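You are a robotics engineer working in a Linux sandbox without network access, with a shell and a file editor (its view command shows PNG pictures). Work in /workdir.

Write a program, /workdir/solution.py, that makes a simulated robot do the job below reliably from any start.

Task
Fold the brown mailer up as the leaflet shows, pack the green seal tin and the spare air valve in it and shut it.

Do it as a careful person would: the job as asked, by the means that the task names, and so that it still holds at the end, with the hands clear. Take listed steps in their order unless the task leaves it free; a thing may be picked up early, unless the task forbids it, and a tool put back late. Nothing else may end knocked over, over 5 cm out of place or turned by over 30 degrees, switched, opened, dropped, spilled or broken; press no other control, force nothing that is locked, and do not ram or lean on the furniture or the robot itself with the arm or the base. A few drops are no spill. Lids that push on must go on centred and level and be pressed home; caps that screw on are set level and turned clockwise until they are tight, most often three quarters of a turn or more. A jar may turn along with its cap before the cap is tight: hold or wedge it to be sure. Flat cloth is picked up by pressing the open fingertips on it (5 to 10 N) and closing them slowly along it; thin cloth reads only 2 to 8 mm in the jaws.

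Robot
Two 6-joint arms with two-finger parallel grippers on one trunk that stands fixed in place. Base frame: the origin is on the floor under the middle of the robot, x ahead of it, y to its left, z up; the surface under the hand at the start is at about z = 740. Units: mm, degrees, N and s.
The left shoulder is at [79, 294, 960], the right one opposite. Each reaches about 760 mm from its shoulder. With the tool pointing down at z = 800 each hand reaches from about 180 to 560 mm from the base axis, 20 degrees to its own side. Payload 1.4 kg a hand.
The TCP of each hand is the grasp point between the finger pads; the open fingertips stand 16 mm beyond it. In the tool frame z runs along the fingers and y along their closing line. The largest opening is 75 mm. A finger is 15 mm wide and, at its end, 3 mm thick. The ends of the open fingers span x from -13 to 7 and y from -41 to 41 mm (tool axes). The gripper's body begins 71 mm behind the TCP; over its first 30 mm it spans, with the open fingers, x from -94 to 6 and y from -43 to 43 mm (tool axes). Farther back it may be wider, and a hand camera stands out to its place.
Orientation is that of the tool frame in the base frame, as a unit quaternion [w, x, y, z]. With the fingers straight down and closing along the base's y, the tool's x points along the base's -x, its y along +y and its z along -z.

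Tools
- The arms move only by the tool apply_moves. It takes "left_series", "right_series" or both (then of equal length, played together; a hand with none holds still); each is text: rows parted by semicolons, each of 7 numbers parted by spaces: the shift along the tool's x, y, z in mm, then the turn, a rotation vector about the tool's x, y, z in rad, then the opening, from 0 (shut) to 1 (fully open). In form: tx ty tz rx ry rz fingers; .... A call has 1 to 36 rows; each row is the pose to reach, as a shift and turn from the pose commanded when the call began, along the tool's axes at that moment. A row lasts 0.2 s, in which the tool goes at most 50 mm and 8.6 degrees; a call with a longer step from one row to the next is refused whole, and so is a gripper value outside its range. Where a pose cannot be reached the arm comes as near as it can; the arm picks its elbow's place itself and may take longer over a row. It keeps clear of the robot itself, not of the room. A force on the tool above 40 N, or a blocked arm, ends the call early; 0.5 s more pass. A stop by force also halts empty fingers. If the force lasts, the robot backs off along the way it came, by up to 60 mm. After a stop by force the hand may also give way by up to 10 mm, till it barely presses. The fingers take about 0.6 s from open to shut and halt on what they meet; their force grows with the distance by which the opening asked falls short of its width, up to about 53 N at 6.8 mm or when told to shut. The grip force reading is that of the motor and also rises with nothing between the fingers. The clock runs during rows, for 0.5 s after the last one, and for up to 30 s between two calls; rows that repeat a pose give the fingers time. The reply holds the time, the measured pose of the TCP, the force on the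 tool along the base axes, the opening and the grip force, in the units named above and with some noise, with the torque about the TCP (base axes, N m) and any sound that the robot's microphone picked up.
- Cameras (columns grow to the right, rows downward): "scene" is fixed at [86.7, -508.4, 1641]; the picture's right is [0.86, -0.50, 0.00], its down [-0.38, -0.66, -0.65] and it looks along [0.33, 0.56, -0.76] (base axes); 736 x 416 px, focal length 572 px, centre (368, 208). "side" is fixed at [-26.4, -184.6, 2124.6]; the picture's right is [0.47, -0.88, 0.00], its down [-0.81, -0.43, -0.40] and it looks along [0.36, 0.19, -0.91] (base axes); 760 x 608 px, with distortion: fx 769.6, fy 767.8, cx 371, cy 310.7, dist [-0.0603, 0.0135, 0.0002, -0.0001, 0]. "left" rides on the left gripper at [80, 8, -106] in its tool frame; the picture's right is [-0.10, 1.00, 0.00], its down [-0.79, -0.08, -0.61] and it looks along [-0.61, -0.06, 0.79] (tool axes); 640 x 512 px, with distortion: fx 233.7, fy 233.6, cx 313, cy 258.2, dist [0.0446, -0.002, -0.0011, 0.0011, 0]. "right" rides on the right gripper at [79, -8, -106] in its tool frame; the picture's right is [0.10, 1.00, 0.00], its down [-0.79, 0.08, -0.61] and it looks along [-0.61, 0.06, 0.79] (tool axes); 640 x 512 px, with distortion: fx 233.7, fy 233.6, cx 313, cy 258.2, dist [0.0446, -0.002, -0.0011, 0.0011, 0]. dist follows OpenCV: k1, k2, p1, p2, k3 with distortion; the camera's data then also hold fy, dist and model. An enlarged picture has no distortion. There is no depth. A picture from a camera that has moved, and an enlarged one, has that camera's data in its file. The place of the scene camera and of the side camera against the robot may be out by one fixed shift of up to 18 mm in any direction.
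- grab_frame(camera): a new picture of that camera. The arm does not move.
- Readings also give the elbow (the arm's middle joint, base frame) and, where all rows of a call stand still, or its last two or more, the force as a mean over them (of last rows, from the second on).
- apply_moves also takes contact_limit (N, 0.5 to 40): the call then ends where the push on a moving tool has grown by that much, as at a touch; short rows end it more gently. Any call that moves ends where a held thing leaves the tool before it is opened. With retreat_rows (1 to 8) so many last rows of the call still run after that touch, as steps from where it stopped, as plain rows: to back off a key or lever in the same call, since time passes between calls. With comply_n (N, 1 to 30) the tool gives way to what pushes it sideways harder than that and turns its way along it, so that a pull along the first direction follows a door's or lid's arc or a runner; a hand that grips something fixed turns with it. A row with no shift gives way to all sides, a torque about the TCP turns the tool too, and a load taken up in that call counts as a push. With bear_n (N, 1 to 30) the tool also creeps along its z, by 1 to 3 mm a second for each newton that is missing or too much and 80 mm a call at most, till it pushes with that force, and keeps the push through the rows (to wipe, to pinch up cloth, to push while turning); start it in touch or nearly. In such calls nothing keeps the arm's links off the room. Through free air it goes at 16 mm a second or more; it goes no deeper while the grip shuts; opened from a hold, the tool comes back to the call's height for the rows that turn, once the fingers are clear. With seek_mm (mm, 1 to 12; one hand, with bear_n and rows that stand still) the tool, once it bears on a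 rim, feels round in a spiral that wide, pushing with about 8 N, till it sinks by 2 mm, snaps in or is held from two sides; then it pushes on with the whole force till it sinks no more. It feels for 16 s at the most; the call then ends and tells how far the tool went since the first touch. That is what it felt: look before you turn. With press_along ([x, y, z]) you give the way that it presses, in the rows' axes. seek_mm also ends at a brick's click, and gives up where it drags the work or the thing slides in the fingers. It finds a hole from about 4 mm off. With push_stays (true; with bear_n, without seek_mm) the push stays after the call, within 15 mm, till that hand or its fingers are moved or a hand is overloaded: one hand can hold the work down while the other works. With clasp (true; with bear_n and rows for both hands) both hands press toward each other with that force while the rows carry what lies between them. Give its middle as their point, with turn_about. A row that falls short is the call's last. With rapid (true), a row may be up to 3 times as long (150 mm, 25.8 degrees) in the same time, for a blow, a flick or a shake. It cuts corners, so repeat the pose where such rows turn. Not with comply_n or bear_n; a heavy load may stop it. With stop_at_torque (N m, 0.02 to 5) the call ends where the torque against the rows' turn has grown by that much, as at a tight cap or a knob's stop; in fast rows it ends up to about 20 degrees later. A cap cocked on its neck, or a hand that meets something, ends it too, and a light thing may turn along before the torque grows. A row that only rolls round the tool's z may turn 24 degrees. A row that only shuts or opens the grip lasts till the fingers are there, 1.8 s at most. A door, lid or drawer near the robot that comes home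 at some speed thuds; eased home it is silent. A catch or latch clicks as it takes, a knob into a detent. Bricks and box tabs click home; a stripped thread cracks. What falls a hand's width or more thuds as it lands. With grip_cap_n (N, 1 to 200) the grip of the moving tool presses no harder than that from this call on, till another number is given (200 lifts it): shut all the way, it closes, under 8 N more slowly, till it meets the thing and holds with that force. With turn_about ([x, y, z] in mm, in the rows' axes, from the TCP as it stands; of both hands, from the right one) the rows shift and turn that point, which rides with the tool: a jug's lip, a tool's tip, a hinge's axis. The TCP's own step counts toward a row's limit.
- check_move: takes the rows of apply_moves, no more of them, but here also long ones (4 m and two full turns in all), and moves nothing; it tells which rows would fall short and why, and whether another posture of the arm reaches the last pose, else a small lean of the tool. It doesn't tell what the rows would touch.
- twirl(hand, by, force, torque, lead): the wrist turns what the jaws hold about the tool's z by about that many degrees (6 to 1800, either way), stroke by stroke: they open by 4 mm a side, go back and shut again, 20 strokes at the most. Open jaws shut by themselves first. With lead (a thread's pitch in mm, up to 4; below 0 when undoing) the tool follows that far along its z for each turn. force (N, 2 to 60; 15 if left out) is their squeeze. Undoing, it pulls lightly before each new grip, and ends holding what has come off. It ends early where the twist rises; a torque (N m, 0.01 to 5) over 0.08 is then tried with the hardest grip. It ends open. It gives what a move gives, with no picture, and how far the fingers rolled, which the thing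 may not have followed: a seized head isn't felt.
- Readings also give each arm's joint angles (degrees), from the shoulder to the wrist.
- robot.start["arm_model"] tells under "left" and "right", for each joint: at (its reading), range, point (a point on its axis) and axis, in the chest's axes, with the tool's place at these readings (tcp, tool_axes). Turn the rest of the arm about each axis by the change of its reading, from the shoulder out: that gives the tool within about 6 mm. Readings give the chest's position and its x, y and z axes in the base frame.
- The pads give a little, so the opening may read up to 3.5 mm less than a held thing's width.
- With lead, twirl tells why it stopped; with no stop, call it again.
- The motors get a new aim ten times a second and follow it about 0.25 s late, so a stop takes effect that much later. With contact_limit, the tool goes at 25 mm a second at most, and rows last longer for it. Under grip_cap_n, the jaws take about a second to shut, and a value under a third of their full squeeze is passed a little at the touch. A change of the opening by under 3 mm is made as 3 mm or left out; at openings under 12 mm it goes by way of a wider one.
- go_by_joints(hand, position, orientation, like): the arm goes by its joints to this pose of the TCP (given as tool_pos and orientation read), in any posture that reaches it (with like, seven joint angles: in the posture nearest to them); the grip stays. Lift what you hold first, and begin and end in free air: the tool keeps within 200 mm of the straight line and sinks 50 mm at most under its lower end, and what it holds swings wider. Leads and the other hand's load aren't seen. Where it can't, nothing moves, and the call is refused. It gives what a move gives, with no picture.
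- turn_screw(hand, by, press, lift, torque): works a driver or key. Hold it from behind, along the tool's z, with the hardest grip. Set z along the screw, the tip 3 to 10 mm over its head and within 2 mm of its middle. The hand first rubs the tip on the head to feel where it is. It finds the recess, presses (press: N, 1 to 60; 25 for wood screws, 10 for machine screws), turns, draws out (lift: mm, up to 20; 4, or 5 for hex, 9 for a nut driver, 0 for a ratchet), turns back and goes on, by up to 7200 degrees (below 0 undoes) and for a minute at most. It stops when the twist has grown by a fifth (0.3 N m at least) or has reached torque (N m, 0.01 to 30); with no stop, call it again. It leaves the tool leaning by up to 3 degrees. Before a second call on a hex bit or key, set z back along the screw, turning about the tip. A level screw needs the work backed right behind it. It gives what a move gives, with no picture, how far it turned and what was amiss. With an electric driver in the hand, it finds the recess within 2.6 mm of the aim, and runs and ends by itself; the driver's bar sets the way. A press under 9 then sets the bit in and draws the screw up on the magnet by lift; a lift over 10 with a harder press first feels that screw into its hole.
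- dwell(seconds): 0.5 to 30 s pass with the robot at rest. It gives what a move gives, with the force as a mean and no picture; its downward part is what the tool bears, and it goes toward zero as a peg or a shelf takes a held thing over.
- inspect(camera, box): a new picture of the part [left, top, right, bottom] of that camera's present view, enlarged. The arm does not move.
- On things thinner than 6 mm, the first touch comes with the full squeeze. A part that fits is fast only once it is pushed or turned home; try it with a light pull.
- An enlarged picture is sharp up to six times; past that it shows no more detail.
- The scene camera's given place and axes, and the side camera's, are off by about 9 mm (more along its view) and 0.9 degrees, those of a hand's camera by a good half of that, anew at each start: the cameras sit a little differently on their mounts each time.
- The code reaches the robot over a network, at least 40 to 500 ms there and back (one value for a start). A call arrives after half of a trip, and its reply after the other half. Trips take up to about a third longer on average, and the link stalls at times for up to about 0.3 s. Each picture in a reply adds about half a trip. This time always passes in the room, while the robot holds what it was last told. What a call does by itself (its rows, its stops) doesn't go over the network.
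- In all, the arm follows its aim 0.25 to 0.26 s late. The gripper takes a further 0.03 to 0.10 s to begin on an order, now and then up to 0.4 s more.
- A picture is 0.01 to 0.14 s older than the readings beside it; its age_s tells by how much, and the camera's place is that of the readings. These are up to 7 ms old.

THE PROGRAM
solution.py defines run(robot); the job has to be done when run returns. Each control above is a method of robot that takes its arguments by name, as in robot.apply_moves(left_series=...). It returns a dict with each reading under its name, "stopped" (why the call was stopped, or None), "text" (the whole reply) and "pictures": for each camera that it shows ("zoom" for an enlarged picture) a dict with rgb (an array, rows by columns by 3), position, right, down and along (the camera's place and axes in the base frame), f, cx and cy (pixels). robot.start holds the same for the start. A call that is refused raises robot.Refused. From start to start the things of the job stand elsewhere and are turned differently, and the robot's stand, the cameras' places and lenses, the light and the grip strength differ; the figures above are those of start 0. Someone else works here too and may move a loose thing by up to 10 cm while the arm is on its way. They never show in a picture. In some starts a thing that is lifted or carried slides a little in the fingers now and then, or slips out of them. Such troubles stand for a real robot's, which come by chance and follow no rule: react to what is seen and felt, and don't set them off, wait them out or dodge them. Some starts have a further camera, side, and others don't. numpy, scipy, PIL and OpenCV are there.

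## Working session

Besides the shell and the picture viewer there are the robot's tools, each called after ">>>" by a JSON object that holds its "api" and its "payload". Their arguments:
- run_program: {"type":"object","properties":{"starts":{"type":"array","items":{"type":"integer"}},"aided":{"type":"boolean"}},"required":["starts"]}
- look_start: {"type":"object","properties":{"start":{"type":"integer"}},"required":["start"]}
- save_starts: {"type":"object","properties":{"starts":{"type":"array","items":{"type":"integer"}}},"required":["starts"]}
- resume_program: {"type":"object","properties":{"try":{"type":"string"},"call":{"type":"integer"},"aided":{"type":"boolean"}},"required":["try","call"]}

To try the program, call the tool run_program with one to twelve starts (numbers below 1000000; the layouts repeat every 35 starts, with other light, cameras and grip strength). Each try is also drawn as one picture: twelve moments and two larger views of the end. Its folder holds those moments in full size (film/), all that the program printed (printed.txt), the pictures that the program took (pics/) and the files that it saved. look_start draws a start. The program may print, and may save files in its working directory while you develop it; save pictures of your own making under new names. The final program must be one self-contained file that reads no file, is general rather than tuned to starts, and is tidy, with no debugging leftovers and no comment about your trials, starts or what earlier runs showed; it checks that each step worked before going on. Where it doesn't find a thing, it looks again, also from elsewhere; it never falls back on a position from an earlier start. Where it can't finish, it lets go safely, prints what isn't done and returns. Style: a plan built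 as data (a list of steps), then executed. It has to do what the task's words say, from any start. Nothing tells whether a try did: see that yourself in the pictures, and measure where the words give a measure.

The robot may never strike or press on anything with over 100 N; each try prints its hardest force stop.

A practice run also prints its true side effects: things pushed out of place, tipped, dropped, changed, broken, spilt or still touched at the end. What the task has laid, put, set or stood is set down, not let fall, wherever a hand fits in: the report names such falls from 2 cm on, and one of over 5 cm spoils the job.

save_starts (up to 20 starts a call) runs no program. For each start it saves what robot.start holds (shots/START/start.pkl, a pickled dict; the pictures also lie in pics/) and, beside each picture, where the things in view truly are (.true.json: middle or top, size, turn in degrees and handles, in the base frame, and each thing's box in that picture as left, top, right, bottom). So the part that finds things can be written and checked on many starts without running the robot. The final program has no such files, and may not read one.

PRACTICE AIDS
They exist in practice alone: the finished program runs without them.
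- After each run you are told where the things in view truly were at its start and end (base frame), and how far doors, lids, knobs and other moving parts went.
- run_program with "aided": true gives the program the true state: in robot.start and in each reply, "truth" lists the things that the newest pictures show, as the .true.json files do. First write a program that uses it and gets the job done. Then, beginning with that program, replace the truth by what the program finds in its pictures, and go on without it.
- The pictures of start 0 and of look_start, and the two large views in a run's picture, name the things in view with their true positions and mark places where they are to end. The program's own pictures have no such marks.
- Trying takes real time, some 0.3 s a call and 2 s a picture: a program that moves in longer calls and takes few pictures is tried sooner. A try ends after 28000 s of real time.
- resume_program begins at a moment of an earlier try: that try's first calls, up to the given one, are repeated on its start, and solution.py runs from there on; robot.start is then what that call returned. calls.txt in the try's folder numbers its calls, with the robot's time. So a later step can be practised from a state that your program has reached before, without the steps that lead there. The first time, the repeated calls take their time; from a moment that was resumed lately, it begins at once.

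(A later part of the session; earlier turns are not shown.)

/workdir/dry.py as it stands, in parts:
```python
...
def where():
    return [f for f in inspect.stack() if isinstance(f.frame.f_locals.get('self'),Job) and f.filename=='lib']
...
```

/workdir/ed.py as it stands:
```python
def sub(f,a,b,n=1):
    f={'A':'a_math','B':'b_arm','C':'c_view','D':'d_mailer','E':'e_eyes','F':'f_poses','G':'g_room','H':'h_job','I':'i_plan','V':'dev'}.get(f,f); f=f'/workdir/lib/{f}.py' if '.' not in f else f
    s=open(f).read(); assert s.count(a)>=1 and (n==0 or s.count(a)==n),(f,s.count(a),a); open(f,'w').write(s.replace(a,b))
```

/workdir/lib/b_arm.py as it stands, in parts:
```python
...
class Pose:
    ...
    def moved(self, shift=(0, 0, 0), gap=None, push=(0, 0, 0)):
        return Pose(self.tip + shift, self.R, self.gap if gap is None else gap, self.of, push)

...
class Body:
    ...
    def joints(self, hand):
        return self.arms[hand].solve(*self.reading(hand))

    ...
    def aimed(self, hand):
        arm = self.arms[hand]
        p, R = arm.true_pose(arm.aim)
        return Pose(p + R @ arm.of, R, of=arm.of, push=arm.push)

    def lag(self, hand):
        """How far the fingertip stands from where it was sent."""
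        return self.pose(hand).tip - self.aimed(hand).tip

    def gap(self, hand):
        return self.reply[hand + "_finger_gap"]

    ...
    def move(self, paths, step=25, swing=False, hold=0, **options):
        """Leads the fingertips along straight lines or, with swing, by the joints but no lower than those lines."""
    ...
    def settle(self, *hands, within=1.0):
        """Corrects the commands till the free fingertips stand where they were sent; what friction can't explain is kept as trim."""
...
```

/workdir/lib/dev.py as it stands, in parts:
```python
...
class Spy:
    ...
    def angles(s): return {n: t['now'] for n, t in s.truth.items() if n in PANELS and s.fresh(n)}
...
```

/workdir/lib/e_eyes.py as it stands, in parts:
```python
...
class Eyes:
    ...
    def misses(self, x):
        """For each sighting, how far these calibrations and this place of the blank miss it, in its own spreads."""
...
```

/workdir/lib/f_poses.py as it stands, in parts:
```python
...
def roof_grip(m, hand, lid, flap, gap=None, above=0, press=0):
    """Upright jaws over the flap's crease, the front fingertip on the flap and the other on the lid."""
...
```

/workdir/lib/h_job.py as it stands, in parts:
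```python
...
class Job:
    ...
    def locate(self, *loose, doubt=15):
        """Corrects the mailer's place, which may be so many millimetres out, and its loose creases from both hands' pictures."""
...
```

```bash
cd /workdir && cat > /tmp/e.py <<'E'
from ed import sub
sub('B','''                before, misses[hand] = misses[hand], arm.aim - self.joints(hand)
                stuck = misses[hand] * before > 0.6 * before ** 2
                wanted = arm.lead + np.where(stuck, 1.6, 0.9) * misses[hand]
''','''                wanted = arm.lead + 0.9 * (arm.aim - self.joints(hand))
''')
sub('B','''        misses = dict.fromkeys(hands, 0)
''','')
sub('B','def settle(self, *hands, within=1.0)','def settle(self, *hands)')
sub('B','np.linalg.norm(self.lag(hand)) > within','np.linalg.norm(self.lag(hand)) > 1.3')
sub('H','self.body.settle(*tracks, within=1.5)','self.body.settle(*tracks)')
sub('H','''        for _ in range(4):
            self.move({hand: body.aimed(hand).moved(gap=body.gap(hand) - 4, push=(0, 0, -4))}, hold=2)
            self.locate("lid", "flap")
            if m.angles["flap"] > 111:
                break
            self.move({hand: roof_grip(m, hand, m.angles["lid"], 122, press=5)}, step=4)
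''','''        for enough in (111, 109, 107, 107):
            self.move({hand: body.aimed(hand).moved(gap=body.gap(hand) - 4, push=(0, 0, -4))}, hold=2)
            self.locate("lid", "flap")
            if m.angles["flap"] > enough:
                break
            self.move({hand: roof_grip(m, hand, m.angles["lid"], 122, press=5)}, step=4)
            m.angles.update(lid=m.angles["lid"] + 8, flap=118)
''')
E
python3 -c "exec(open('/tmp/e.py').read())"; grep " miss" runs/130_start11/log.txt | sed -E 's/.*room/room/; s/  +/ /g' | cut -c1-300; grep -A60 "== 13" runs/130_start11/log.txt | cut -c1-190 | sed -E 's/  +/ /g; s/left hand out of reach, approached as far as the arm can//' | grep -v "BAD$" | head -48;  grep -A24 "== 16" runs/130_start17/log.txt | cut -c1-190 | sed -E 's/  +/ /g' | head -16
```

```text
room 186.0 [414. 406. 740.] -24.0 [[410, -45, 183], [415, -130, -89], [415, -5, -90], [362, 39, -78], [437, -17, -109]] blank [384.9 31.1 -6.3] [380. 34. -6.] {'tin': [array([277. , 341.8])], 'valve': [array([ 420.4, -258.3])]} [None, None]
 376 646 == 13 pack the valve
 379 648 loc bring:1144 [359 44 -77] err [1 0 0] mis 0.02 
 385 661 find valve [393.0, -420.0] err [-2.3 -5.7] 4
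 400 680 loc put_in:1367 [359 44 -77] err [0 0 0] mis 0.06 
 409 700 == 14 pack the tin
 411 700 loc bring:1144 [359 44 -77] err [0 0 0] mis 0.02 
 417 711 find tin [268.0, 343.0] err [6.5 0.9] 
 432 731 SHORT put_in:1365 : row 5 (row 5: the arm would meet the robot's body; short by 9.0 mm and 4.0 degrees)
 435 736 SHORT put_in:1369 : row 8 (row 8: the arm would meet the robot's body; short by 9.0 mm and 0.0 degrees)
 436 736 SHORT put_in:1370 : row 1 (row 1: the arm would meet the robot's body; short by 33.0 mm and 4.0 degrees)
 440 740 SHORT set_down:1305 : row 1 (row 1: the arm would meet the robot's body; short by 5.0 mm and 0.0 degrees)
 442 743 SHORT put_in:1372 : row 1 (row 1: the arm would meet the robot's body; short by 19.0 mm and 0.0 degrees)
 446 748 PRINT pack the tin: the tin is not in the box
 455 759 loc bring:1144 [359 44 -77] err [0 0 0] mis 0.02 
 464 773 find tin [233.0, 240.0] err [ 6.3 -0.8] 
 479 794 SHORT put_in:1365 : row 11 (row 11: the arm would meet the robot's body; short by 7.0 mm and 8.0 degrees)
 482 800 SHORT put_in:1369 : row 13 (row 13: the arm would meet the robot's body; short by 12.0 mm and 0.0 degrees)
 487 806 SHORT set_down:1305 : row 3 (row 3: the arm would meet the robot's body; short by 6.0 mm and 0.0 degrees)
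 493 816 PRINT pack the tin: the tin is not in the box
 503 828 loc bring:1144 [359 44 -77] err [0 0 0] mis 0.02 
 512 841 find tin [234.0, 104.0] err [ 6.2 -2.6] 
 527 862 SHORT put_in:1365 : row 11 (row 11: the arm would meet the robot's body; short by 6.0 mm and 4.0 degrees)
 530 868 SHORT put_in:1369 : row 14 (row 14: the arm would meet the robot's body; short by 18.0 mm and 0.0 degrees)
 535 873 SHORT set_down:1305 : row 1 (row 1: the arm would meet the robot's body; short by 7.0 mm and 0.0 degrees)
 541 883 PRINT pack the tin: the tin is not in the box
 551 895 loc bring:1144 [359 43 -77] err [1 0 0] mis 0.02 
 560 908 find tin [242.0, 51.0] err [ 5.1 -4.5] 
 574 927 SHORT put_in:1365 : row 10 (row 10: the arm would meet the robot's body; short by 3.0 mm and 2.0 degrees)
 576 927 loc put_in:1367 [328 -67 -73] err [-1 0 0] front=90 mis 0.05 
 577 931 SHORT put_in:1369 : row 1 (row 1: the arm would meet the robot's body; short by 19.0 mm and 1.0 degrees)
 578 932 SHORT put_in:1370 : row 1 (row 1: the arm would meet the robot's body; short by 21.0 mm and 3.0 degrees)
 582 935 SHORT set_down:1305 : row 1 (row 1: the arm would meet the robot's body; short by 5.0 mm and 0.0 degrees)
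 586 943 SHORT look_into_box:1350 : row 10 (row 10: the arm would meet the other arm; short by 7.0 mm and 0.0 degrees)
 588 945 PRINT pack the tin: the tin is not in the box
 598 958 loc bring:1144 [328 -67 -73] err [-1 0 0] mis 0.00 
 600 958 loc hold_front:1166 [328 -67 -73] err [-1 0 0] mis 0.00 
 610 971 loc hold_front:1176 [323 -70 -74] err [-3 -1 0] front=89 mis 0.03 
 614 976 loc carry:1139 [353 41 -78] err [0 2 0] front=90 mis 0.02 
 620 984 loc bring:1150 [348 41 -79] err [0 0 0] mis 0.02 
 626 994 find tin [308.0, 157.0] err [ 5.5 -2.1] 
 643 1014 loc put_in:1367 [356 30 -83] err [0 0 0] mis 0.04 
 652 1034 == 15 fold the right wing
 654 1034 loc bring:1144 [356 30 -83] err [0 0 0] mis 0.02 
 656 1034 loc hold_front:1166 [356 30 -83] err [0 0 0] mis 0.02 
 666 1046 loc hold_front:1176 [357 30 -82] err [-3 1 0] front=89 tilt 3 mis 0.04 
 670 1051 loc carry:1139 [356 39 -78] err [-2 0 1] front=89 tilt 3 mis 0.02 
 676 1059 loc bring:1150 [355 39 -78] err [0 0 0] mis 0.02 
 695 1100 loc fold_wing:1702 [355 40 -78] err [-1 0 0] RW=96(-5) mis 0.01 
 399 714 == 16 fold the left wing
 401 714 loc bring:1144 [419 -7 -88] err [ 1 -1 0] mis 0.02 
 422 761 loc fold_wing:1702 [417 -10 -87] err [ 1 -1 0] LW=91(-12) mis 0.03 BAD
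 422 761 PRINT fold the left wing: the wing springs back too far
 431 773 loc bring:1144 [417 -10 -87] err [ 1 -1 0] LW=91 mis 0.03 
 449 816 loc fold_wing:1702 [418 -10 -88] err [ 1 -1 0] LW=91(-12) mis 0.02 BAD
 449 816 PRINT fold the left wing: the wing springs back too far
 458 827 loc bring:1144 [418 -10 -88] err [ 1 -1 0] LW=91 mis 0.02 
 479 873 loc fold_wing:1702 [420 -9 -88] err [ 1 -1 0] LW=91(-1) mis 0.04 
 479 873 == 17 fold the tuck flap
 481 873 loc bring:1144 [420 -9 -88] err [ 0 -1 0] mis 0.03 
 483 873 loc hold_front:1166 [420 -9 -88] err [ 0 -1 0] mis 0.03 
 493 888 loc hold_front:1176 [419 -9 -88] err [-2 -1 1] front=90 tilt 3 mis 0.03 
 497 893 loc carry:1139 [ 438 -21 -112] err [-1 0 1] front=89 mis 0.01 
 503 900 loc bring:1150 [ 436 -21 -113] err [ 1 -1 1] flap=0(+4) mis 0.02 
 518 926 loc fold_flap:1725 [ 445 -21 -112] err [ 0 -1 1] flap=47(-0) mis 0.02 
```

```bash
cd /workdir && ls && wc -l lib/*.py && cat mk.py && cat lib/a_math.py lib/b_arm.py
```

```text
L.py
calib.py
clear.py
col.py
dry.py
ed.py
env.py
feas.py
fingerfit.py
fingerfit2.py
fit2.py
geo.py
lg.sh
lib
mk.py
old
pics
plan.py
rect.py
rf.py
rooms.pkl
runs
sh.py
sheet.py
shots
sm.py
solution.py
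src
start0
summ.py
t1.py
t2.py
t3.py
t4.py
top.py
v
x
    88 lib/a_math.py
   261 lib/b_arm.py
   173 lib/c_view.py
   197 lib/d_mailer.py
   129 lib/dev.py
    68 lib/e_eyes.py
   135 lib/f_poses.py
    84 lib/g_room.py
   787 lib/h_job.py
    55 lib/i_plan.py
  1977 total
# usage: mk.py [final] [first=N last=N crutch=N ck=RUN,RUN name=CK extra=file]
import sys,base64,glob,pickle
o=dict(a.split('=') if '=' in a else (a,1) for a in sys.argv[1:])
src=''.join(open(f).read() for f in sorted(glob.glob('/workdir/lib/[a-z]_*.py')))
if 'final' not in o:
    src+=open('/workdir/lib/dev.py').read()
    first=o.get('first','0'); states=[]
    for ck in (o['ck'].split(',') if 'ck' in o else []):
        for f in sorted(glob.glob(f"/workdir/runs/{ck}/ck_{o.get('name',first)}.pkl") or glob.glob(f"/workdir/runs/{ck}_*/ck_{o.get('name',first)}.pkl")):
            raw=open(f,'rb').read(); states.append(base64.b64encode(raw)); print('resume',f.split('/')[-2],'call',pickle.loads(raw)[0])
    src+=f"FIRST,LAST,CRUTCH={first},{o.get('last',99)},{o.get('crutch',0)}\nSTATE={states!r}\n"
    for f in (o['extra'].split(',') if 'extra' in o else []): src+=open(f).read()
open('/workdir/solution.py','w').write(src); compile(src,'solution.py','exec')
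"""Folds a flat mailer into a box with two arms, packs a tin and a valve in it and shuts it."""
from dataclasses import dataclass

import cv2
import numpy as np
from scipy.ndimage import map_coordinates
from scipy.optimize import least_squares
from scipy.spatial.transform import Rotation

LEFT, RIGHT = HANDS = ("left", "right")
SIDE = {LEFT: -1, RIGHT: 1}
OTHER = {LEFT: RIGHT, RIGHT: LEFT}
TIN, VALVE = "tin", "valve"
SIZE = {TIN: np.array([53.0, 53.0]), VALVE: np.array([31.0, 68.0])}
TABLE = 740.0
UP = np.array([0.0, 0.0, 1.0])


class Failed(Exception):
    """A step has not had its effect."""


def require(condition, complaint):
    if not condition:
        raise Failed(complaint)


# ---------------------------------------------------------------- geometry (mm, degrees)

def vec(*values):
    return np.array(values, float)


def cos(degrees):
    return np.cos(np.radians(degrees))


def sin(degrees):
    return np.sin(np.radians(degrees))


def heading(v):
    return np.degrees(np.arctan2(v[1], v[0]))


def level(degrees):
    return vec(cos(degrees), sin(degrees), 0)


def unit(v):
    return v / np.maximum(np.linalg.norm(v, axis=-1, keepdims=True), 1e-9)


def wrap(degrees):
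    return (degrees + 180.0) % 360.0 - 180.0


def turn(rotvec):
    return cv2.Rodrigues(np.asarray(rotvec, float))[0]


def about(axis, degrees):
    return turn(np.asarray(axis, float) * np.radians(degrees))


def rotvec(matrix):
    return Rotation.from_matrix(matrix).as_rotvec()


def frame(z, x):
    """Axes with the given z, and x as near to the given one as may be."""
    z, x = unit(vec(*z)), vec(*x)
    x = unit(x - z * (x @ z))
    return np.c_[x, np.cross(z, x), z]


def refine(residuals, x, mean, spread, scale, rounds=3):
    """Robust Gauss-Newton steps under a Gaussian prior; gives the estimate and its information."""
    prior = np.diag(spread ** -2.0)
    for _ in range(rounds):
        r = residuals(x)
        J = np.array([(residuals(x + 0.01 * e) - r) / 0.01 for e in np.eye(len(x))]).T
        weight = 1 / (scale ** 2 + r ** 2)
        information = J.T @ (J * weight[:, None]) + prior
        x = x - np.linalg.solve(information, J.T @ (weight * r) + prior @ (x - mean))
    return x, information


# ---------------------------------------------------------------- the arms

UPPER_ARM, FOREARM, WRIST_LINK, SHOULDER_OFFSET, ELBOW_BEND = 264.0, 252.2, 74.1, 20.0, 13.8
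WRIST_IN_TOOL = vec(-44, 0, -166.2)
TIP = vec(-1, 0, 16)
JOINT_LOW, JOINT_HIGH = vec(-140, -80, 20, -86, -84, -115), vec(140, 116, 170, 86, 84, 115)
FRICTION_LAG = vec(0.0, 0.35, 0.35, 0.75, 0.65, 0.7)
STIFFNESS = vec(300, 200, 200, 17, 17, 12)
# Joint offsets (degrees), give of shoulder, elbow and wrist under weight, tool offset (mm).
CALIBRATION_SPREAD = vec(1, 1.5, 1.5, 2.5, 2.5, 3, 0.3, 0.6, 0.8, 1.5, 1.5, 1.5)


class Arm:
    """Kinematics of one arm, with what is known of its errors. Joint angles are in degrees."""

    def __init__(self, hand):
        self.hand = hand
        self.shoulder = vec(60, -300 * SIDE[hand], 960)
        self.calibration = np.zeros(len(CALIBRATION_SPREAD))
        self.mount = np.zeros(6)
        self.command = None
        self.adrift = False
        self.aim = None
        self.of = TIP
        self.push = np.zeros(3)
        self.opening = 1.0
        self.lead = np.zeros(6)
        self.trim = np.zeros(6)

    def solve(self, p, R):
        w = p + R @ WRIST_IN_TOOL - self.shoulder
        yaw = heading(w)
        out, across, z = level(yaw), level(yaw + 90), R[:, 2]
        lean = np.degrees(np.arctan2(z @ out, z[2])) % 360
        side = np.degrees(np.arcsin(np.clip(z @ across, -1, 1)))
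        r, h = w @ out - SHOULDER_OFFSET - WRIST_LINK * sin(lean), w[2] - WRIST_LINK * cos(lean)
        bend = (r * r + h * h - UPPER_ARM ** 2 - FOREARM ** 2) / (2 * UPPER_ARM * FOREARM)
        elbow = np.degrees(np.arccos(np.clip(bend, -1, 1)))
        lift = np.degrees(np.arctan2(r, h) - np.arctan2(FOREARM * sin(elbow), UPPER_ARM + FOREARM * cos(elbow)))
        x = out * cos(lean) - UP * sin(lean)
        roll = np.degrees(np.arctan2(R[:, 0] @ np.cross(z, x), R[:, 0] @ x))
        return vec(yaw, lift, elbow + ELBOW_BEND, lean - lift - elbow - ELBOW_BEND, side, roll)

    def chain(self, q):
        """The places of shoulder, elbow, forearm's end and wrist, and the tool's axes."""
        out, across = level(q[0]), level(q[0] + 90)
        points, lean = [self.shoulder + SHOULDER_OFFSET * out], q[1] + q[2] + q[3]
        for length, angle in ((UPPER_ARM, q[1]), (FOREARM, q[1] + q[2] - ELBOW_BEND), (WRIST_LINK, lean)):
            points.append(points[-1] + length * (out * sin(angle) + UP * cos(angle)))
        z = (out * sin(lean) + UP * cos(lean)) * cos(q[4]) + across * sin(q[4])
        x = out * cos(lean) - UP * sin(lean)
        x = x * cos(q[5]) + np.cross(z, x) * sin(q[5])
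        return np.array(points), np.c_[x, np.cross(z, x), z]

    def forward(self, q):
        points, R = self.chain(q)
        return points[3] - R @ WRIST_IN_TOOL, R

    def error(self, q, calibration):
        points, R = self.chain(q)
        reach = (np.r_[points, [points[3] + 56 * R[:, 2]]] @ level(q[0])) / 100
        load = [sum(mass * (reach[at] - reach[joint]) for at, mass in ((1, 1.0), (2, 0.8), (4, 1.0)) if at > joint)
                for joint in range(3)]
        return calibration[:6] + np.r_[0, calibration[6:9] * (load - vec(10, 4, 0)), 0, 0]

    def true_pose(self, q, calibration=None):
        """Where the tool really is when the motors read q."""
        calibration = self.calibration if calibration is None else calibration
        p, R = self.forward(q + self.error(q, calibration))
        return p + R @ calibration[9:], R

    def motors(self, p, R):
        """The motor readings at which the tool really is at this pose."""
        q = self.solve(p - R @ self.calibration[9:], R)
        return q - self.error(q - self.calibration[:6], self.calibration)

    def strain(self, q, push, of):
        """How far the soft joints must be sent beyond q for a point of the tool to push with this force."""
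        if not push.any():
            return np.zeros(6)
        tips = np.array([p + R @ of for p, R in map(self.forward, [q, *(q + 0.1 * np.eye(6))])])
        torque = (tips[1:] - tips[0]) @ push / 1000 / np.radians(0.1)
        return np.degrees(torque / STIFFNESS)


class Pose:
    """A tool pose in the base frame, the fingers' opening in mm (None keeps it) and the fingertip's push in N."""

    def __init__(self, point, axes, gap=None, of=TIP, push=(0, 0, 0)):
        self.p, self.R, self.gap, self.of, self.push = point - axes @ of, axes, gap, of, vec(*push)

    def at(self, of):
        return self.p + self.R @ of

    @property
    def tip(self):
        return self.at(self.of)

    def moved(self, shift=(0, 0, 0), gap=None, push=(0, 0, 0)):
        return Pose(self.tip + shift, self.R, self.gap if gap is None else gap, self.of, push)

    def turned(self, centre, rotation, gap=None, push=(0, 0, 0)):
        return Pose(centre + rotation @ (self.tip - centre), rotation @ self.R, gap, self.of, push)


class Body:
    """Moves both arms through true poses and keeps their readings."""

    def __init__(self, robot):
        self.robot = robot
        self.arms = {hand: Arm(hand) for hand in HANDS}
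        self.reply = robot.start
        self.clicks = 0
        for hand, arm in self.arms.items():
            arm.opening = self.gap(hand) / 75
            self.resync(hand)

    def reading(self, hand):
        w, x, y, z = self.reply[hand + "_orientation"]
        return vec(*self.reply[hand + "_tool_pos"]), Rotation.from_quat([x, y, z, w]).as_matrix()

    def joints(self, hand):
        return self.arms[hand].solve(*self.reading(hand))

    def pose(self, hand):
        arm = self.arms[hand]
        p, R = arm.true_pose(self.joints(hand))
        return Pose(p + R @ arm.of, R, of=arm.of)

    def aimed(self, hand):
        arm = self.arms[hand]
        p, R = arm.true_pose(arm.aim)
        return Pose(p + R @ arm.of, R, of=arm.of, push=arm.push)

    def lag(self, hand):
        """How far the fingertip stands from where it was sent."""
        return self.pose(hand).tip - self.aimed(hand).tip

    def gap(self, hand):
        return self.reply[hand + "_finger_gap"]

    def force(self, hand):
        return vec(*self.reply[hand + "_wrist_force"])

    def resync(self, hand):
        """Takes the measured pose for the commanded one, as the robot does with both hands after any stop."""
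        arm = self.arms[hand]
        arm.command, arm.aim = self.reading(hand), self.joints(hand)
        arm.lead, arm.push, arm.adrift = np.zeros(6), np.zeros(3), True

    def jump(self, hand, pose):
        """Goes to a pose in free air by the joints, which also fixes the commanded pose."""
        arm = self.arms[hand]
        q = arm.motors(pose.p, pose.R)
        p, R = arm.forward(q)
        x, y, z, w = Rotation.from_matrix(R).as_quat()
        self.take(self.robot.go_by_joints(hand=hand, position=[float(v) for v in p],
                                          orientation=[float(v) for v in (w, x, y, z)]))
        arm.command, arm.aim, arm.lead, arm.push, arm.adrift = (p, R), q, np.zeros(6), np.zeros(3), False

    def rows(self, paths, step, swing):
        """Cuts the paths into rows of joint angles and openings, played together."""
        now = {hand: (self.aimed(hand), self.arms[hand].opening) for hand in paths}
        rows = {hand: [] for hand in paths}
        for i in range(max(map(len, paths.values()))):
            legs, count = {}, 1
            for hand, path in paths.items():
                (a, opening), b, arm = now[hand], path[min(i, len(path) - 1)], self.arms[hand]
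                qa, qb = arm.motors(a.p, a.R), arm.motors(b.p, b.R)
                turned = rotvec(a.R.T @ b.R)
                way, angle = np.linalg.norm(b.tip - a.at(b.of)), np.degrees(np.linalg.norm(turned))
                if swing:
                    stations = [arm.forward(qa + f * (qb - qa)) for f in np.linspace(0, 1, 7)]
                    way = 6 * max(np.linalg.norm(v[0] - u[0]) for u, v in zip(stations, stations[1:]))
                    angle = 6 * np.degrees(max(np.linalg.norm(rotvec(u[1].T @ v[1])) for u, v in zip(stations, stations[1:])))
                change = np.linalg.norm(b.push - a.push)
                count = max(count, int(np.ceil(max(way / step, angle / 6.5, change / (4 + step / 4)))))
                now[hand] = b, opening if b.gap is None else b.gap / 75
                legs[hand] = a, b, qa, qb, turned, opening
            for hand, (a, b, qa, qb, turned, opening) in legs.items():
                for f in np.arange(1, count + 1) / count:
                    at = Pose(a.at(b.of) + f * (b.tip - a.at(b.of)), a.R @ turn(f * turned), of=b.of)
                    p, R = at.p, at.R
                    if swing:
                        p, R = self.arms[hand].true_pose(qa + f * (qb - qa))
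                        p = p + UP * max(0, (at.tip - p - R @ b.of)[2])
                    q = self.arms[hand].motors(p, R)
                    rows[hand].append((q, opening + f * (now[hand][1] - opening), a.push + f * (b.push - a.push), b.of))
        return rows

    def move(self, paths, step=25, swing=False, hold=0, **options):
        """Leads the fingertips along straight lines or, with swing, by the joints but no lower than those lines."""
        paths = {hand: path if isinstance(path, list) else [path] for hand, path in paths.items()}
        for hand in paths:
            if swing and self.arms[hand].adrift and not self.arms[hand].push.any():
                self.jump(hand, self.pose(hand))
        rows = {hand: row + row[-1:] * hold for hand, row in self.rows(paths, step, swing).items()}
        sent = {}
        for hand, row in rows.items():
            arm, sent[hand] = self.arms[hand], []
            before, lead = arm.aim, arm.lead
            for q, opening, push, arm.of in row:
                lead = np.clip(lead + 3 * (q - before), -FRICTION_LAG, FRICTION_LAG)
                sent[hand].append((arm.forward(q + lead + arm.trim + arm.strain(q, push, arm.of)), opening, q, lead, push))
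                before = q
        self.play(sent, options)

    def play(self, sent, options):
        while any(sent.values()):
            count = min(36, *map(len, sent.values()))
            for hand, row in sent.items():
                R0 = self.arms[hand].command[1]
                count = min([count] + [i for i in range(1, count) if np.trace(R0.T @ row[i][0][1]) < -0.6])
            series = {}
            for hand, row in sent.items():
                p0, R0 = self.arms[hand].command
                lines, last = [], (p0, R0)
                for (p, R), opening, *_ in row[:count]:
                    shift, turned = p - last[0], rotvec(last[1].T @ R)
                    part = min(1, 49 / (np.linalg.norm(shift) + 1e-9), 0.148 / (np.linalg.norm(turned) + 1e-9))
                    last = last[0] + part * shift, last[1] @ turn(part * turned)
                    numbers = *(R0.T @ (last[0] - p0)), *rotvec(R0.T @ last[1]), np.clip(opening, 0, 1)
                    lines.append(" ".join(f"{v:.5f}" for v in numbers))
                series[hand + "_series"] = "; ".join(lines)
                arm = self.arms[hand]
                arm.command, (_, arm.opening, arm.aim, arm.lead, arm.push) = last, row[count - 1]
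            self.take(self.robot.apply_moves(**series, **options))
            for hand in sent:
                self.arms[hand].adrift |= hand + " hand out of reach" in self.reply["text"]
            stopped = self.reply["stopped"]
            if stopped:
                idle = {hand: [(arm.command, arm.opening, arm.aim, arm.lead, arm.push)]
                        for hand, arm in self.arms.items() if hand not in sent}
                for hand in HANDS:
                    self.resync(hand)
                require("held thing" in stopped, stopped)
                self.play(idle, {})
                count = max(1, min(count, int(stopped.split("row ")[1].split()[0])))
            sent = {hand: row[count:] for hand, row in sent.items()}

    def take(self, reply):
        self.reply = reply
        self.clicks += any("heard" in line and "click" in line for line in reply["text"].splitlines())

    def wait(self, seconds):
        self.take(self.robot.dwell(seconds=seconds))

    def settle(self, *hands):
        """Corrects the commands till the free fingertips stand where they were sent; what friction can't explain is kept as trim."""
        for _ in range(4):
            off = [hand for hand in hands if np.linalg.norm(self.lag(hand)) > 1.3]
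            if not off:
                return
            for hand in off:
                arm = self.arms[hand]
                wanted = arm.lead + 0.9 * (arm.aim - self.joints(hand))
                arm.lead = np.clip(wanted, -FRICTION_LAG, FRICTION_LAG)
                arm.trim = np.clip(arm.trim + wanted - arm.lead, -2.5, 2.5)
            self.move({hand: self.aimed(hand) for hand in off})
```

```bash
cd /workdir && cat lib/c_view.py lib/d_mailer.py
```

```text
# ---------------------------------------------------------------- pictures

CELL = 3.0
MAP_X, MAP_Y = np.arange(0, 950, CELL), np.arange(-800, 800, CELL)
LEAFLET_WIDTH, LEAFLET_HEIGHT, LEAFLET_LEAN = 420, 297, 27
MOUNT_SPREAD = vec(5, 5, 5, 0.5, 0.5, 0.5)
FINGER_DEPTH = vec(1.7, 0, -2.9, 0, 0, 0)
FINGER_SLANT = vec((-10.8, 10.9), (-14.6, 6.9), (-20.1, -0.1), (-25.8, -9.1), (-32.3, -19.1), (-38.2, -28.1), (-43.1, -35.1))
FINGER_BACK = vec((2.4, 11.9), (3.6, 4.9), (5.0, -3.1), (6.4, -11.1), (9.5, -19.1), (13.7, -29.1), (17.8, -39.1), (21.5, -48.1))


class View:
    """A picture with its camera's lens and place, and which of its pixels show card, table or the green tin."""

    def __init__(self, picture):
        self.focal = vec(picture["f"], picture.get("fy", picture["f"]))
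        self.centre = vec(picture["cx"], picture["cy"])
        self.dist = vec(*picture.get("dist", (0, 0, 0, 0, 0)))
        u, _, v = np.linalg.svd(np.c_[picture["right"], picture["down"], picture["along"]])
        self.place, self.doubt = (vec(*picture["position"]), u @ v), 1.0
        red, green, blue = cv2.split(cv2.GaussianBlur(np.asarray(picture["rgb"], np.float32), (0, 0), 0.6))
        tint = (red - blue) / (red + blue + 20)
        self.tint = tint - np.median(tint[abs(tint - 0.02) < 0.1])
        self.warmth = self.tint * (red + blue + 20)
        self.light = np.maximum(np.maximum(red, green), blue)
        self.green = (2 * green - red - blue) / (2 * green + red + blue + 40) > 0.08
        self.card = (self.tint > 0.09) & ~self.green
        self.table = (self.tint < -0.08) & (self.tint > -0.36) & ~self.green
        self.evidence = np.select([self.card, self.table], [1.0, -1.0], -0.1).astype(np.float32)

    def project(self, points, place=None):
        p, R = place or self.place
        local = (points - p) @ R
        depth = np.maximum(local[..., 2], 1e-3)
        x, y = np.clip(local[..., 0] / depth, -2.5, 2.5), np.clip(local[..., 1] / depth, -2.5, 2.5)
        k1, k2, p1, p2, k3 = self.dist
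        r2 = x * x + y * y
        k = 1 + r2 * (k1 + r2 * (k2 + r2 * k3))
        bent = x * k + 2 * p1 * x * y + p2 * (r2 + 2 * x * x), y * k + p1 * (r2 + 2 * y * y) + 2 * p2 * x * y
        return np.stack(bent, -1) * self.focal + self.centre

    def normals(self, points, tangents, place=None):
        uv = self.project(points, place)
        along = unit(self.project(points + tangents, place) - uv)
        return uv, np.c_[-along[:, 1], along[:, 0]]

    def from_above(self, height, *images):
        """The images as maps of the plane at this height over the table (rows along y, columns along x)."""
        uv = self.project(np.stack(np.broadcast_arrays(MAP_X, MAP_Y[:, None], TABLE + height), -1))
        return [np.nan_to_num(sample(image, uv)) for image in images]


def sample(image, uv):
    return map_coordinates(np.asarray(image, np.float32), [uv[..., 1], uv[..., 0]], order=1, cval=np.nan)


def peaks(scores, offsets, least):
    """For each row, the offset of its best score to a part of a step, and whether it counts."""
    scores = np.nan_to_num(scores)
    best = scores.argmax(1)
    at, rows = np.clip(best, 1, scores.shape[1] - 2), np.arange(len(best))
    a, b, c = scores[rows, at - 1], scores[rows, at], scores[rows, at + 1]
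    part = np.clip(0.5 * (a - c) / np.minimum(a - 2 * b + c, -1e-6), -0.5, 0.5)
    return offsets[at] + part * (offsets[1] - offsets[0]), (b > least) & (at == best)


def displaced(place, change):
    p, R = place
    return p + change[:3], turn(np.radians(change[3:6])) @ R


def finger_outline(gap):
    points, tangents = [], []
    for side in (-1, 1):
        slant = np.c_[FINGER_SLANT[:, 0], np.full(len(FINGER_SLANT), side * gap / 2), FINGER_SLANT[:, 1]]
        back = np.c_[np.full(len(FINGER_BACK), 7.0), side * (gap / 2 + FINGER_BACK[:, 0]), FINGER_BACK[:, 1]]
        for line, sense in ((slant, side), (back, -side)):
            for a, b in zip(line, line[1:]):
                points += [a + f * (b - a) for f in (0.125, 0.375, 0.625, 0.875)]
                tangents += [sense * unit(b - a)] * 4
        points += [vec(7, side * (gap / 2 + y), 14.7) for y in (1.2, 1.4, 1.6, 1.8)]
        tangents += [vec(0, -1, 0)] * 4
    return np.array(points), np.array(tangents)


def fit_mount(view, nominal, gap):
    """How the hand camera really sits, from the outline of the open fingers; None if they aren't clear."""
    points, tangents = finger_outline(gap)
    mount = np.zeros(6)
    for reach in (22, 12, 6, 3, 2):
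        uv, normals = view.normals(points, tangents, displaced(nominal, mount))
        offsets = np.arange(-reach - 3, reach + 3.1, 0.5)
        line = sample(view.light, uv[:, None] + normals[:, None] * offsets[:, None])
        dark_inside = line[:, 2:-10] < np.minimum(100, 0.7 * line[:, 10:-2])
        shift, found = peaks((line[:, 7:-5] - line[:, 5:-7]) * dark_inside, offsets[6:-6], 12)
        seen = uv + normals * shift[:, None]

        def residuals(x):
            return ((view.project(points, displaced(nominal, x)) - seen) * normals).sum(1)[found]

        mount, _ = refine(residuals, mount, 0, MOUNT_SPREAD, reach / 5)
    return mount + FINGER_DEPTH if found.sum() > 85 and np.median(abs(residuals(mount))) < 0.35 else None


def blobs(mask):
    """The connected parts of a map as arrays of their cells' places, largest first."""
    count, labels, stats, _ = cv2.connectedComponentsWithStats(mask.astype(np.uint8), connectivity=4)
    for label in sorted(range(1, count), key=lambda i: -stats[i, cv2.CC_STAT_AREA]):
        if stats[label, cv2.CC_STAT_AREA] >= 50:
            rows, columns = np.nonzero(labels == label)
            yield np.c_[MAP_X[columns], MAP_Y[rows]], labels == label


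def find_table(views):
    """How far ahead the near edge of the table lies."""
    votes = sum(view.from_above(0, view.table)[0] for view in views)
    cells, _ = next(blobs(cv2.morphologyEx(np.uint8(votes > 0.5), cv2.MORPH_OPEN, np.ones((5, 5)))), ((), None))
    require(len(cells) > 10000, "the table is not in view")
    return np.percentile([cells[cells[:, 1] == y, 0].min() for y in np.unique(cells[:, 1])[::5]], 30)


def find_leaflet(view, edge):
    """The right end of the white leaflet's lower edge and the way it leans; None if it isn't in view."""
    white = ~view.table & (view.tint < 0.1) & (view.light > np.median(view.light[view.table]))
    table, white = view.from_above(0, view.table, white)
    allowed = (abs(MAP_X - edge - 320) < 160) & (abs(MAP_Y[:, None] - 200) < 250)
    cells, found = np.stack(np.meshgrid(*[np.arange(-150, 151) * CELL] * 2), -1), []
    for facing in range(-24, 25, 3):
        depth, along = cells @ level(facing)[:2], cells @ level(facing + 90)[:2]
        near, within = ((depth > -rim) & (depth < 60) & (along > -rim) & (along < LEAFLET_WIDTH) for rim in (30, 0))
        scores = (cv2.filter2D(white - table, -1, np.float32(within)) + cv2.filter2D(table - white, -1, np.float32(near & ~within)))
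        _, score, _, (column, row) = cv2.minMaxLoc(scores * allowed / near.sum())
        found.append((score, MAP_X[column], MAP_Y[row], facing))
    score, x, y, facing = max(found)
    return (vec(x, y, TABLE), facing) if score > 0.3 else None


@dataclass
class Sighting:
    """A thing in a picture, whole or cut off by its rim. The smear is how far its height shifts its outline."""
    centre: np.ndarray
    yaw: float
    whole: bool
    smear: float
    outline: np.ndarray

    @staticmethod
    def best(sightings):
        return min(filter(None, sightings), key=lambda each: (not each.whole, each.smear), default=None)


def find_thing(view, name):
    """The best sighting of the tin or the valve in this picture; None if there is none."""
    ground = view.table | view.card
    thing, ground, shown = view.from_above(10, view.green if name == TIN else ~ground & ~view.green, ground, view.light >= 0)
    thing = cv2.morphologyEx(np.uint8(thing > 0.5), cv2.MORPH_CLOSE, np.ones((3, 3)))
    thing = cv2.morphologyEx(thing, cv2.MORPH_OPEN, np.ones((3, 3)))
    found = []
    for cells, mask in blobs(thing):
        if len(cells) < 700:
            rim = (cv2.dilate(np.uint8(mask), np.ones((7, 7))) - cv2.dilate(np.uint8(mask), np.ones((3, 3)))) > 0
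            (_, _), sides, _ = cv2.minAreaRect(np.float32(cells))
            moments = cv2.moments(cv2.convexHull(np.float32(cells)))
            centre = vec(moments["m10"], moments["m01"]) / max(moments["m00"], 1)
            camera = view.place[0]
            smear = 19 * np.linalg.norm(centre - camera[:2]) / (camera[2] - TABLE)
            excess, whole = np.sort(sides) + CELL - SIZE[name], shown[rim].mean() > 0.9
            if ground[rim].sum() > 0.85 * shown[rim].sum() and (excess.min() > -9 or not whole) and excess.max() < 9 + smear < 44:
                yaw = heading((moments["mu20"] - moments["mu02"], 2 * moments["mu11"])) / 2
                found.append(Sighting(centre, yaw, whole, smear, cells))
    return Sighting.best(found)


# ---------------------------------------------------------------- the mailer
# Its frame: origin on the table under the middle of the base, x to its right, y toward the lid.

BOARD, LID_SHUT = 3.0, 86
BACK_CREASE, FRONT_CREASE, LID_CREASE = vec(0, 51.5, 1.5), vec(0, -51.5, 1.5), vec(0, 51.5, 62.5)
BLANK_MIDDLE, BLANK_RADIUS = vec(0, 35, 0), 240.0
CAMERA_SPREAD = vec(0.8, 0.8, 0.8, 0.25, 0.25, 0.25)


def blank_panels():
    """Name -> (parent, point on the crease, axis of folding up, outline in the flat blank)."""
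    def both(half):
        return half + [(-x, y) for x, y in half[::-1]]

    panels = {
        "base": (None, (0, 51.5), (-1, 0), both([(93.3, -51.5), (93.3, 51.5)])),
        "front": ("base", (0, -51.5), (-1, 0), both([(4, -103), (9, -107), (10.7, -112.8), (91, -112.8), (91, -51.5)])),
        "back": ("base", (0, 51.5), (1, 0), both([(91, 51.5), (91, 113.4)])),
        "lid": ("back", (0, 112.5), (1, 0), both([(83, 112.5), (83, 213.6)])),
        "flap": ("lid", (0, 212), (1, 0), both([(77.8, 212), (77.8, 249), (75.3, 258.6), (67.8, 265.8), (58, 268.4)])),
    }
    ear = [(90, 55.2), (134.5, 55.2), (138, 58.7), (138, 95.2), (113.6, 109.3), (90, 110.8)]
    wing = [(82, 116.5), (91.5, 117.6), (101, 120.7), (110, 127.4), (121, 139.3), (134.6, 158.8), (134.6, 188.5), (82, 207.3)]
    for hand, s in SIDE.items():
        for name, parent, hinge, outline in (
                ("front ear", "front", 90, [(x, -y) for x, y in ear]),
                ("back ear", "back", 90, ear),
                ("wing", "lid", 82, wing),
                ("outer", "base", 93.3, [(93.3, -53.2), (155, -53.2), (155, 53.2), (93.3, 53.2)]),
                ("top", hand + " outer", 154.4, [(154.4, -48.8), (161.1, -48.8), (161.1, 48.8), (154.4, 48.8)]),
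                ("inner", hand + " top", 161.1, [(161.1, -48.6), (221, -46.1), (221, 46.1), (161.1, 48.6)])):
            panels[f"{hand} {name}"] = parent, (s * hinge, 0), (0, -s), [(s * x, y) for x, y in outline]
    return panels


def panel_rim(outline, step=5.0):
    """Rows of point and tangent round both faces of a panel."""
    corners = np.c_[vec(*outline), np.zeros(len(outline))]
    rows = [np.r_[a + f * (b - a), unit(b - a)] for a, b in zip(corners, np.roll(corners, -1, 0))
            for f in np.linspace(0, 1, max(1, int(np.linalg.norm(b - a) / step)), endpoint=False)]
    return np.array([rows + vec(0, 0, z, 0, 0, 0) for z in (-BOARD / 2, BOARD / 2)])


PANELS = blank_panels()
RIMS = {name: panel_rim(panel[3]) for name, panel in PANELS.items()}


class Mailer:
    """Where the mailer lies and how far each crease is folded. While tipped, it lies on its back wall."""

    def __init__(self, place, angles=None, tipped=False):
        self.place, self.tipped = vec(*place), tipped
        self.angles = {**dict.fromkeys(PANELS, 0.0), **(angles or {})}

    def changed(self, values, names=()):
        return Mailer(values[:3], {**self.angles, **dict(zip(names, values[3:]))}, self.tipped)

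    @property
    def axes(self):
        return about(UP, self.place[2])

    def point(self, local):
        return vec(*self.place[:2], TABLE) + self.axes @ local

    def local(self, point):
        return (point - self.point((0, 0, 0))) @ self.axes

    def tool(self, hand, point, along, camera, gap=None, push=(0, 0, 0), of=TIP):
        """A tool pose from the fingertip's place, the fingers' direction and the camera's side; mirrored for the left."""
        mirror = vec(SIDE[hand], 1, 1)
        axes = self.axes @ frame(mirror * along, mirror * camera)
        return Pose(self.point(mirror * point), axes, gap, of, self.axes @ (mirror * push))

    def rims(self):
        """For each panel, the points and tangents round its faces in the base frame."""
        frames, rims = {None: (self.axes, self.point((0, 0, BOARD / 2)))}, []
        angles = {**self.angles, "base": self.angles["back"] * self.tipped}
        for name, (parent, hinge, axis, _) in PANELS.items():
            (R, p), hinge, fold = frames[parent], vec(*hinge, 0), about((*axis, 0), angles[name])
            R, p = frames[name] = R @ fold, p + R @ (hinge - fold @ hinge)
            rims.append(np.concatenate([p + RIMS[name][..., :3] @ R.T, RIMS[name][..., 3:] @ R.T], -1))
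        return rims

    def outline(self):
        rows = np.concatenate([rim.reshape(-1, 6) for rim in self.rims()])
        return rows[:, :3], rows[:, 3:]

    def silhouette(self, shape, project):
        mask, rims = np.zeros(shape, np.uint8), self.rims()
        pixels = np.int32(np.round(8 * project(np.concatenate([rim.reshape(-1, 6)[:, :3] for rim in rims]))))
        for faces in np.split(pixels, np.cumsum([2 * rim.shape[1] for rim in rims])[:-1]):
            cv2.fillConvexPoly(mask, cv2.convexHull(faces), 1, shift=3)
        return mask

    def agreement(self, views):
        return sum(float((view.evidence * self.silhouette(view.card.shape, view.project)).sum()) for view in views)


def match_blank(evidence, yaws):
    """The flat blank that best explains a map of the table, and which share of it is seen."""
    half, best = int((BLANK_RADIUS + 90) / CELL), (-np.inf, None)
    padded = np.pad(np.float32(evidence), half)
    for yaw in yaws:
        inside = Mailer((0, 0, yaw)).silhouette((2 * half + 1,) * 2, lambda points: points[:, :2] / CELL + half)
        template = np.float32(2.0 * inside - cv2.dilate(inside, np.ones((21, 21))))
        _, score, _, (column, row) = cv2.minMaxLoc(cv2.matchTemplate(padded, template, cv2.TM_CCORR))
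        if score / inside.sum() > best[0]:
            best = score / inside.sum(), Mailer((MAP_X[column], MAP_Y[row], wrap(yaw)))
    return best[1], best[0]


def find_edges(view, mailer, place, reach):
    """Which outline points lie on the silhouette, with their outward normals and where the picture has them."""
    uv, normals = view.normals(*mailer.outline(), place)
    mask = mailer.silhouette(view.card.shape, lambda points: view.project(points, place))
    index, uv, normals = np.tile(np.arange(len(uv)), 2), np.r_[uv, uv], np.r_[normals, -normals]
    free = (sample(mask, uv + 1.8 * normals) < 0.1) & (sample(mask, uv + 5 * normals) < 0.1)
    index, uv, normals = index[free], uv[free], normals[free]
    offsets = np.arange(-reach - 3, reach + 3.1, 0.5)
    spots = uv[:, None] + normals[:, None] * offsets[:, None]
    warmth, tint, light = (sample(image, spots) for image in (view.warmth, view.tint, view.light))
    background = (tint[:, 12:] < -0.06) | ((tint[:, 12:] < 0.05) & (light[:, 12:] > 110))
    contrast = (warmth[:, 5:-7] - warmth[:, 7:-5]) * (tint[:, 2:-10] > 0.07) * background
    shift, found = peaks(contrast * np.exp(-(offsets[6:-6] / reach) ** 2 / 2), offsets[6:-6], 4)
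    return index[found], normals[found], (uv + normals * shift[:, None])[found]


def fit_camera(view, mailer):
    """The camera's true place against the mailer, with its information; None where the edges don't fit."""
    change, points = np.zeros(6), mailer.outline()[0]
    for reach in (22, 13, 7, 4, 3):
        index, normals, seen = find_edges(view, mailer, displaced(view.place, change), reach)
        if len(index) < 60:
            return None

        def residuals(x):
            return ((view.project(points[index], displaced(view.place, x)) - seen) * normals).sum(1)

        change, information = refine(residuals, change, 0, vec(30, 30, 30, 10, 10, 10), reach / 6)
    return (displaced(view.place, change), information) if np.median(abs(residuals(change))) < 0.5 else None


def search_mailer(views, guess, loose):
    """A rough fit of a mailer that may lie far from the guess."""
    random, spread = np.random.default_rng(0), np.r_[60, 60, 20, np.full(len(loose), 30)]
    best = [np.r_[guess.place, [guess.angles[name] for name in loose]]]
    for scale in (1, 0.6, 0.35, 0.2):
        trials = [x + scale * spread * random.normal(size=len(x)) for x in best for _ in range(300 // len(best))]
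        best = sorted(best + trials, key=lambda x: -guess.changed(x, loose).agreement(views))[:6]
    return guess.changed(best[0], loose)


def fit_mailer(views, guess, loose, doubt):
    """The mailer as the pictures show it, and its misfit. The loose creases may be far from the guess, the others a little."""
    names = [*loose, *(name for name, angle in guess.angles.items() if angle and name not in loose)]
    x = np.r_[guess.place, [guess.angles[name] for name in names]]
    spread = np.r_[doubt, doubt, doubt / 2, np.full(len(loose), 30), np.full(len(names) - len(loose), 4)]
    start, most = x.copy(), [LID_SHUT if name == "lid" else np.inf for name in ("x", "y", "yaw", *names)]
    for scale in (0.5, 0.25, 0.1):
        for i in range(3 + len(loose)):
            trials = [np.minimum(x + step * scale * spread[i] * np.eye(len(x))[i], most) for step in (0, -1, 1, -2, 2, -3, 3, -4, 4)]
            x = max(trials, key=lambda y: guess.changed(y, names).agreement(views) - 15 * np.sum(((y - start) / spread) ** 2))
    count = len(x)
    start, x = (np.r_[y, np.zeros(6 * len(views))] for y in (start, x))
    spread = np.concatenate([spread] + [view.doubt * CAMERA_SPREAD for view in views])
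    for reach in (10, 6, 4, 3):
        def places(y):
            return [displaced(view.place, change) for view, change in zip(views, y[count:].reshape(-1, 6))]

        edges = [find_edges(view, guess.changed(x, names), place, reach) for view, place in zip(views, places(x))]

        def residuals(y):
            points = guess.changed(y, names).outline()[0]
            return np.concatenate([((view.project(points[index], place) - seen) * normals).sum(1) / 3
                                   for view, place, (index, normals, seen) in zip(views, places(y), edges)])

        if sum(len(index) for index, _, _ in edges) < 50:
            break
        x, _ = refine(residuals, x, start, spread, reach / 6, 2)
    fitted = guess.changed(x, names)
    misfit = outline_misfit(views, places(x), fitted)
    fitted.angles = {name: (fitted if name in (*loose, "back") else guess).angles[name] for name in PANELS}
    return fitted, misfit


def outline_misfit(views, places, mailer):
    """Along the mailer's outline, the share of spots with table just inside it or card just outside."""
    wrong, right = 5, 0
    for view, place in zip(views, places):
        mask = mailer.silhouette(view.card.shape, lambda points: view.project(points, place))
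        inside, outside = (cv2.distanceTransform(each, cv2.DIST_L2, 3) for each in (mask, 1 - mask))
        inside, outside = (inside > 3) & (inside < 8), (outside > 2) & (outside < 7)
        wrong += view.table[inside].sum() + view.card[outside].sum()
        right += view.card[inside].sum() + view.table[outside].sum()
    return wrong / (right + wrong)
```

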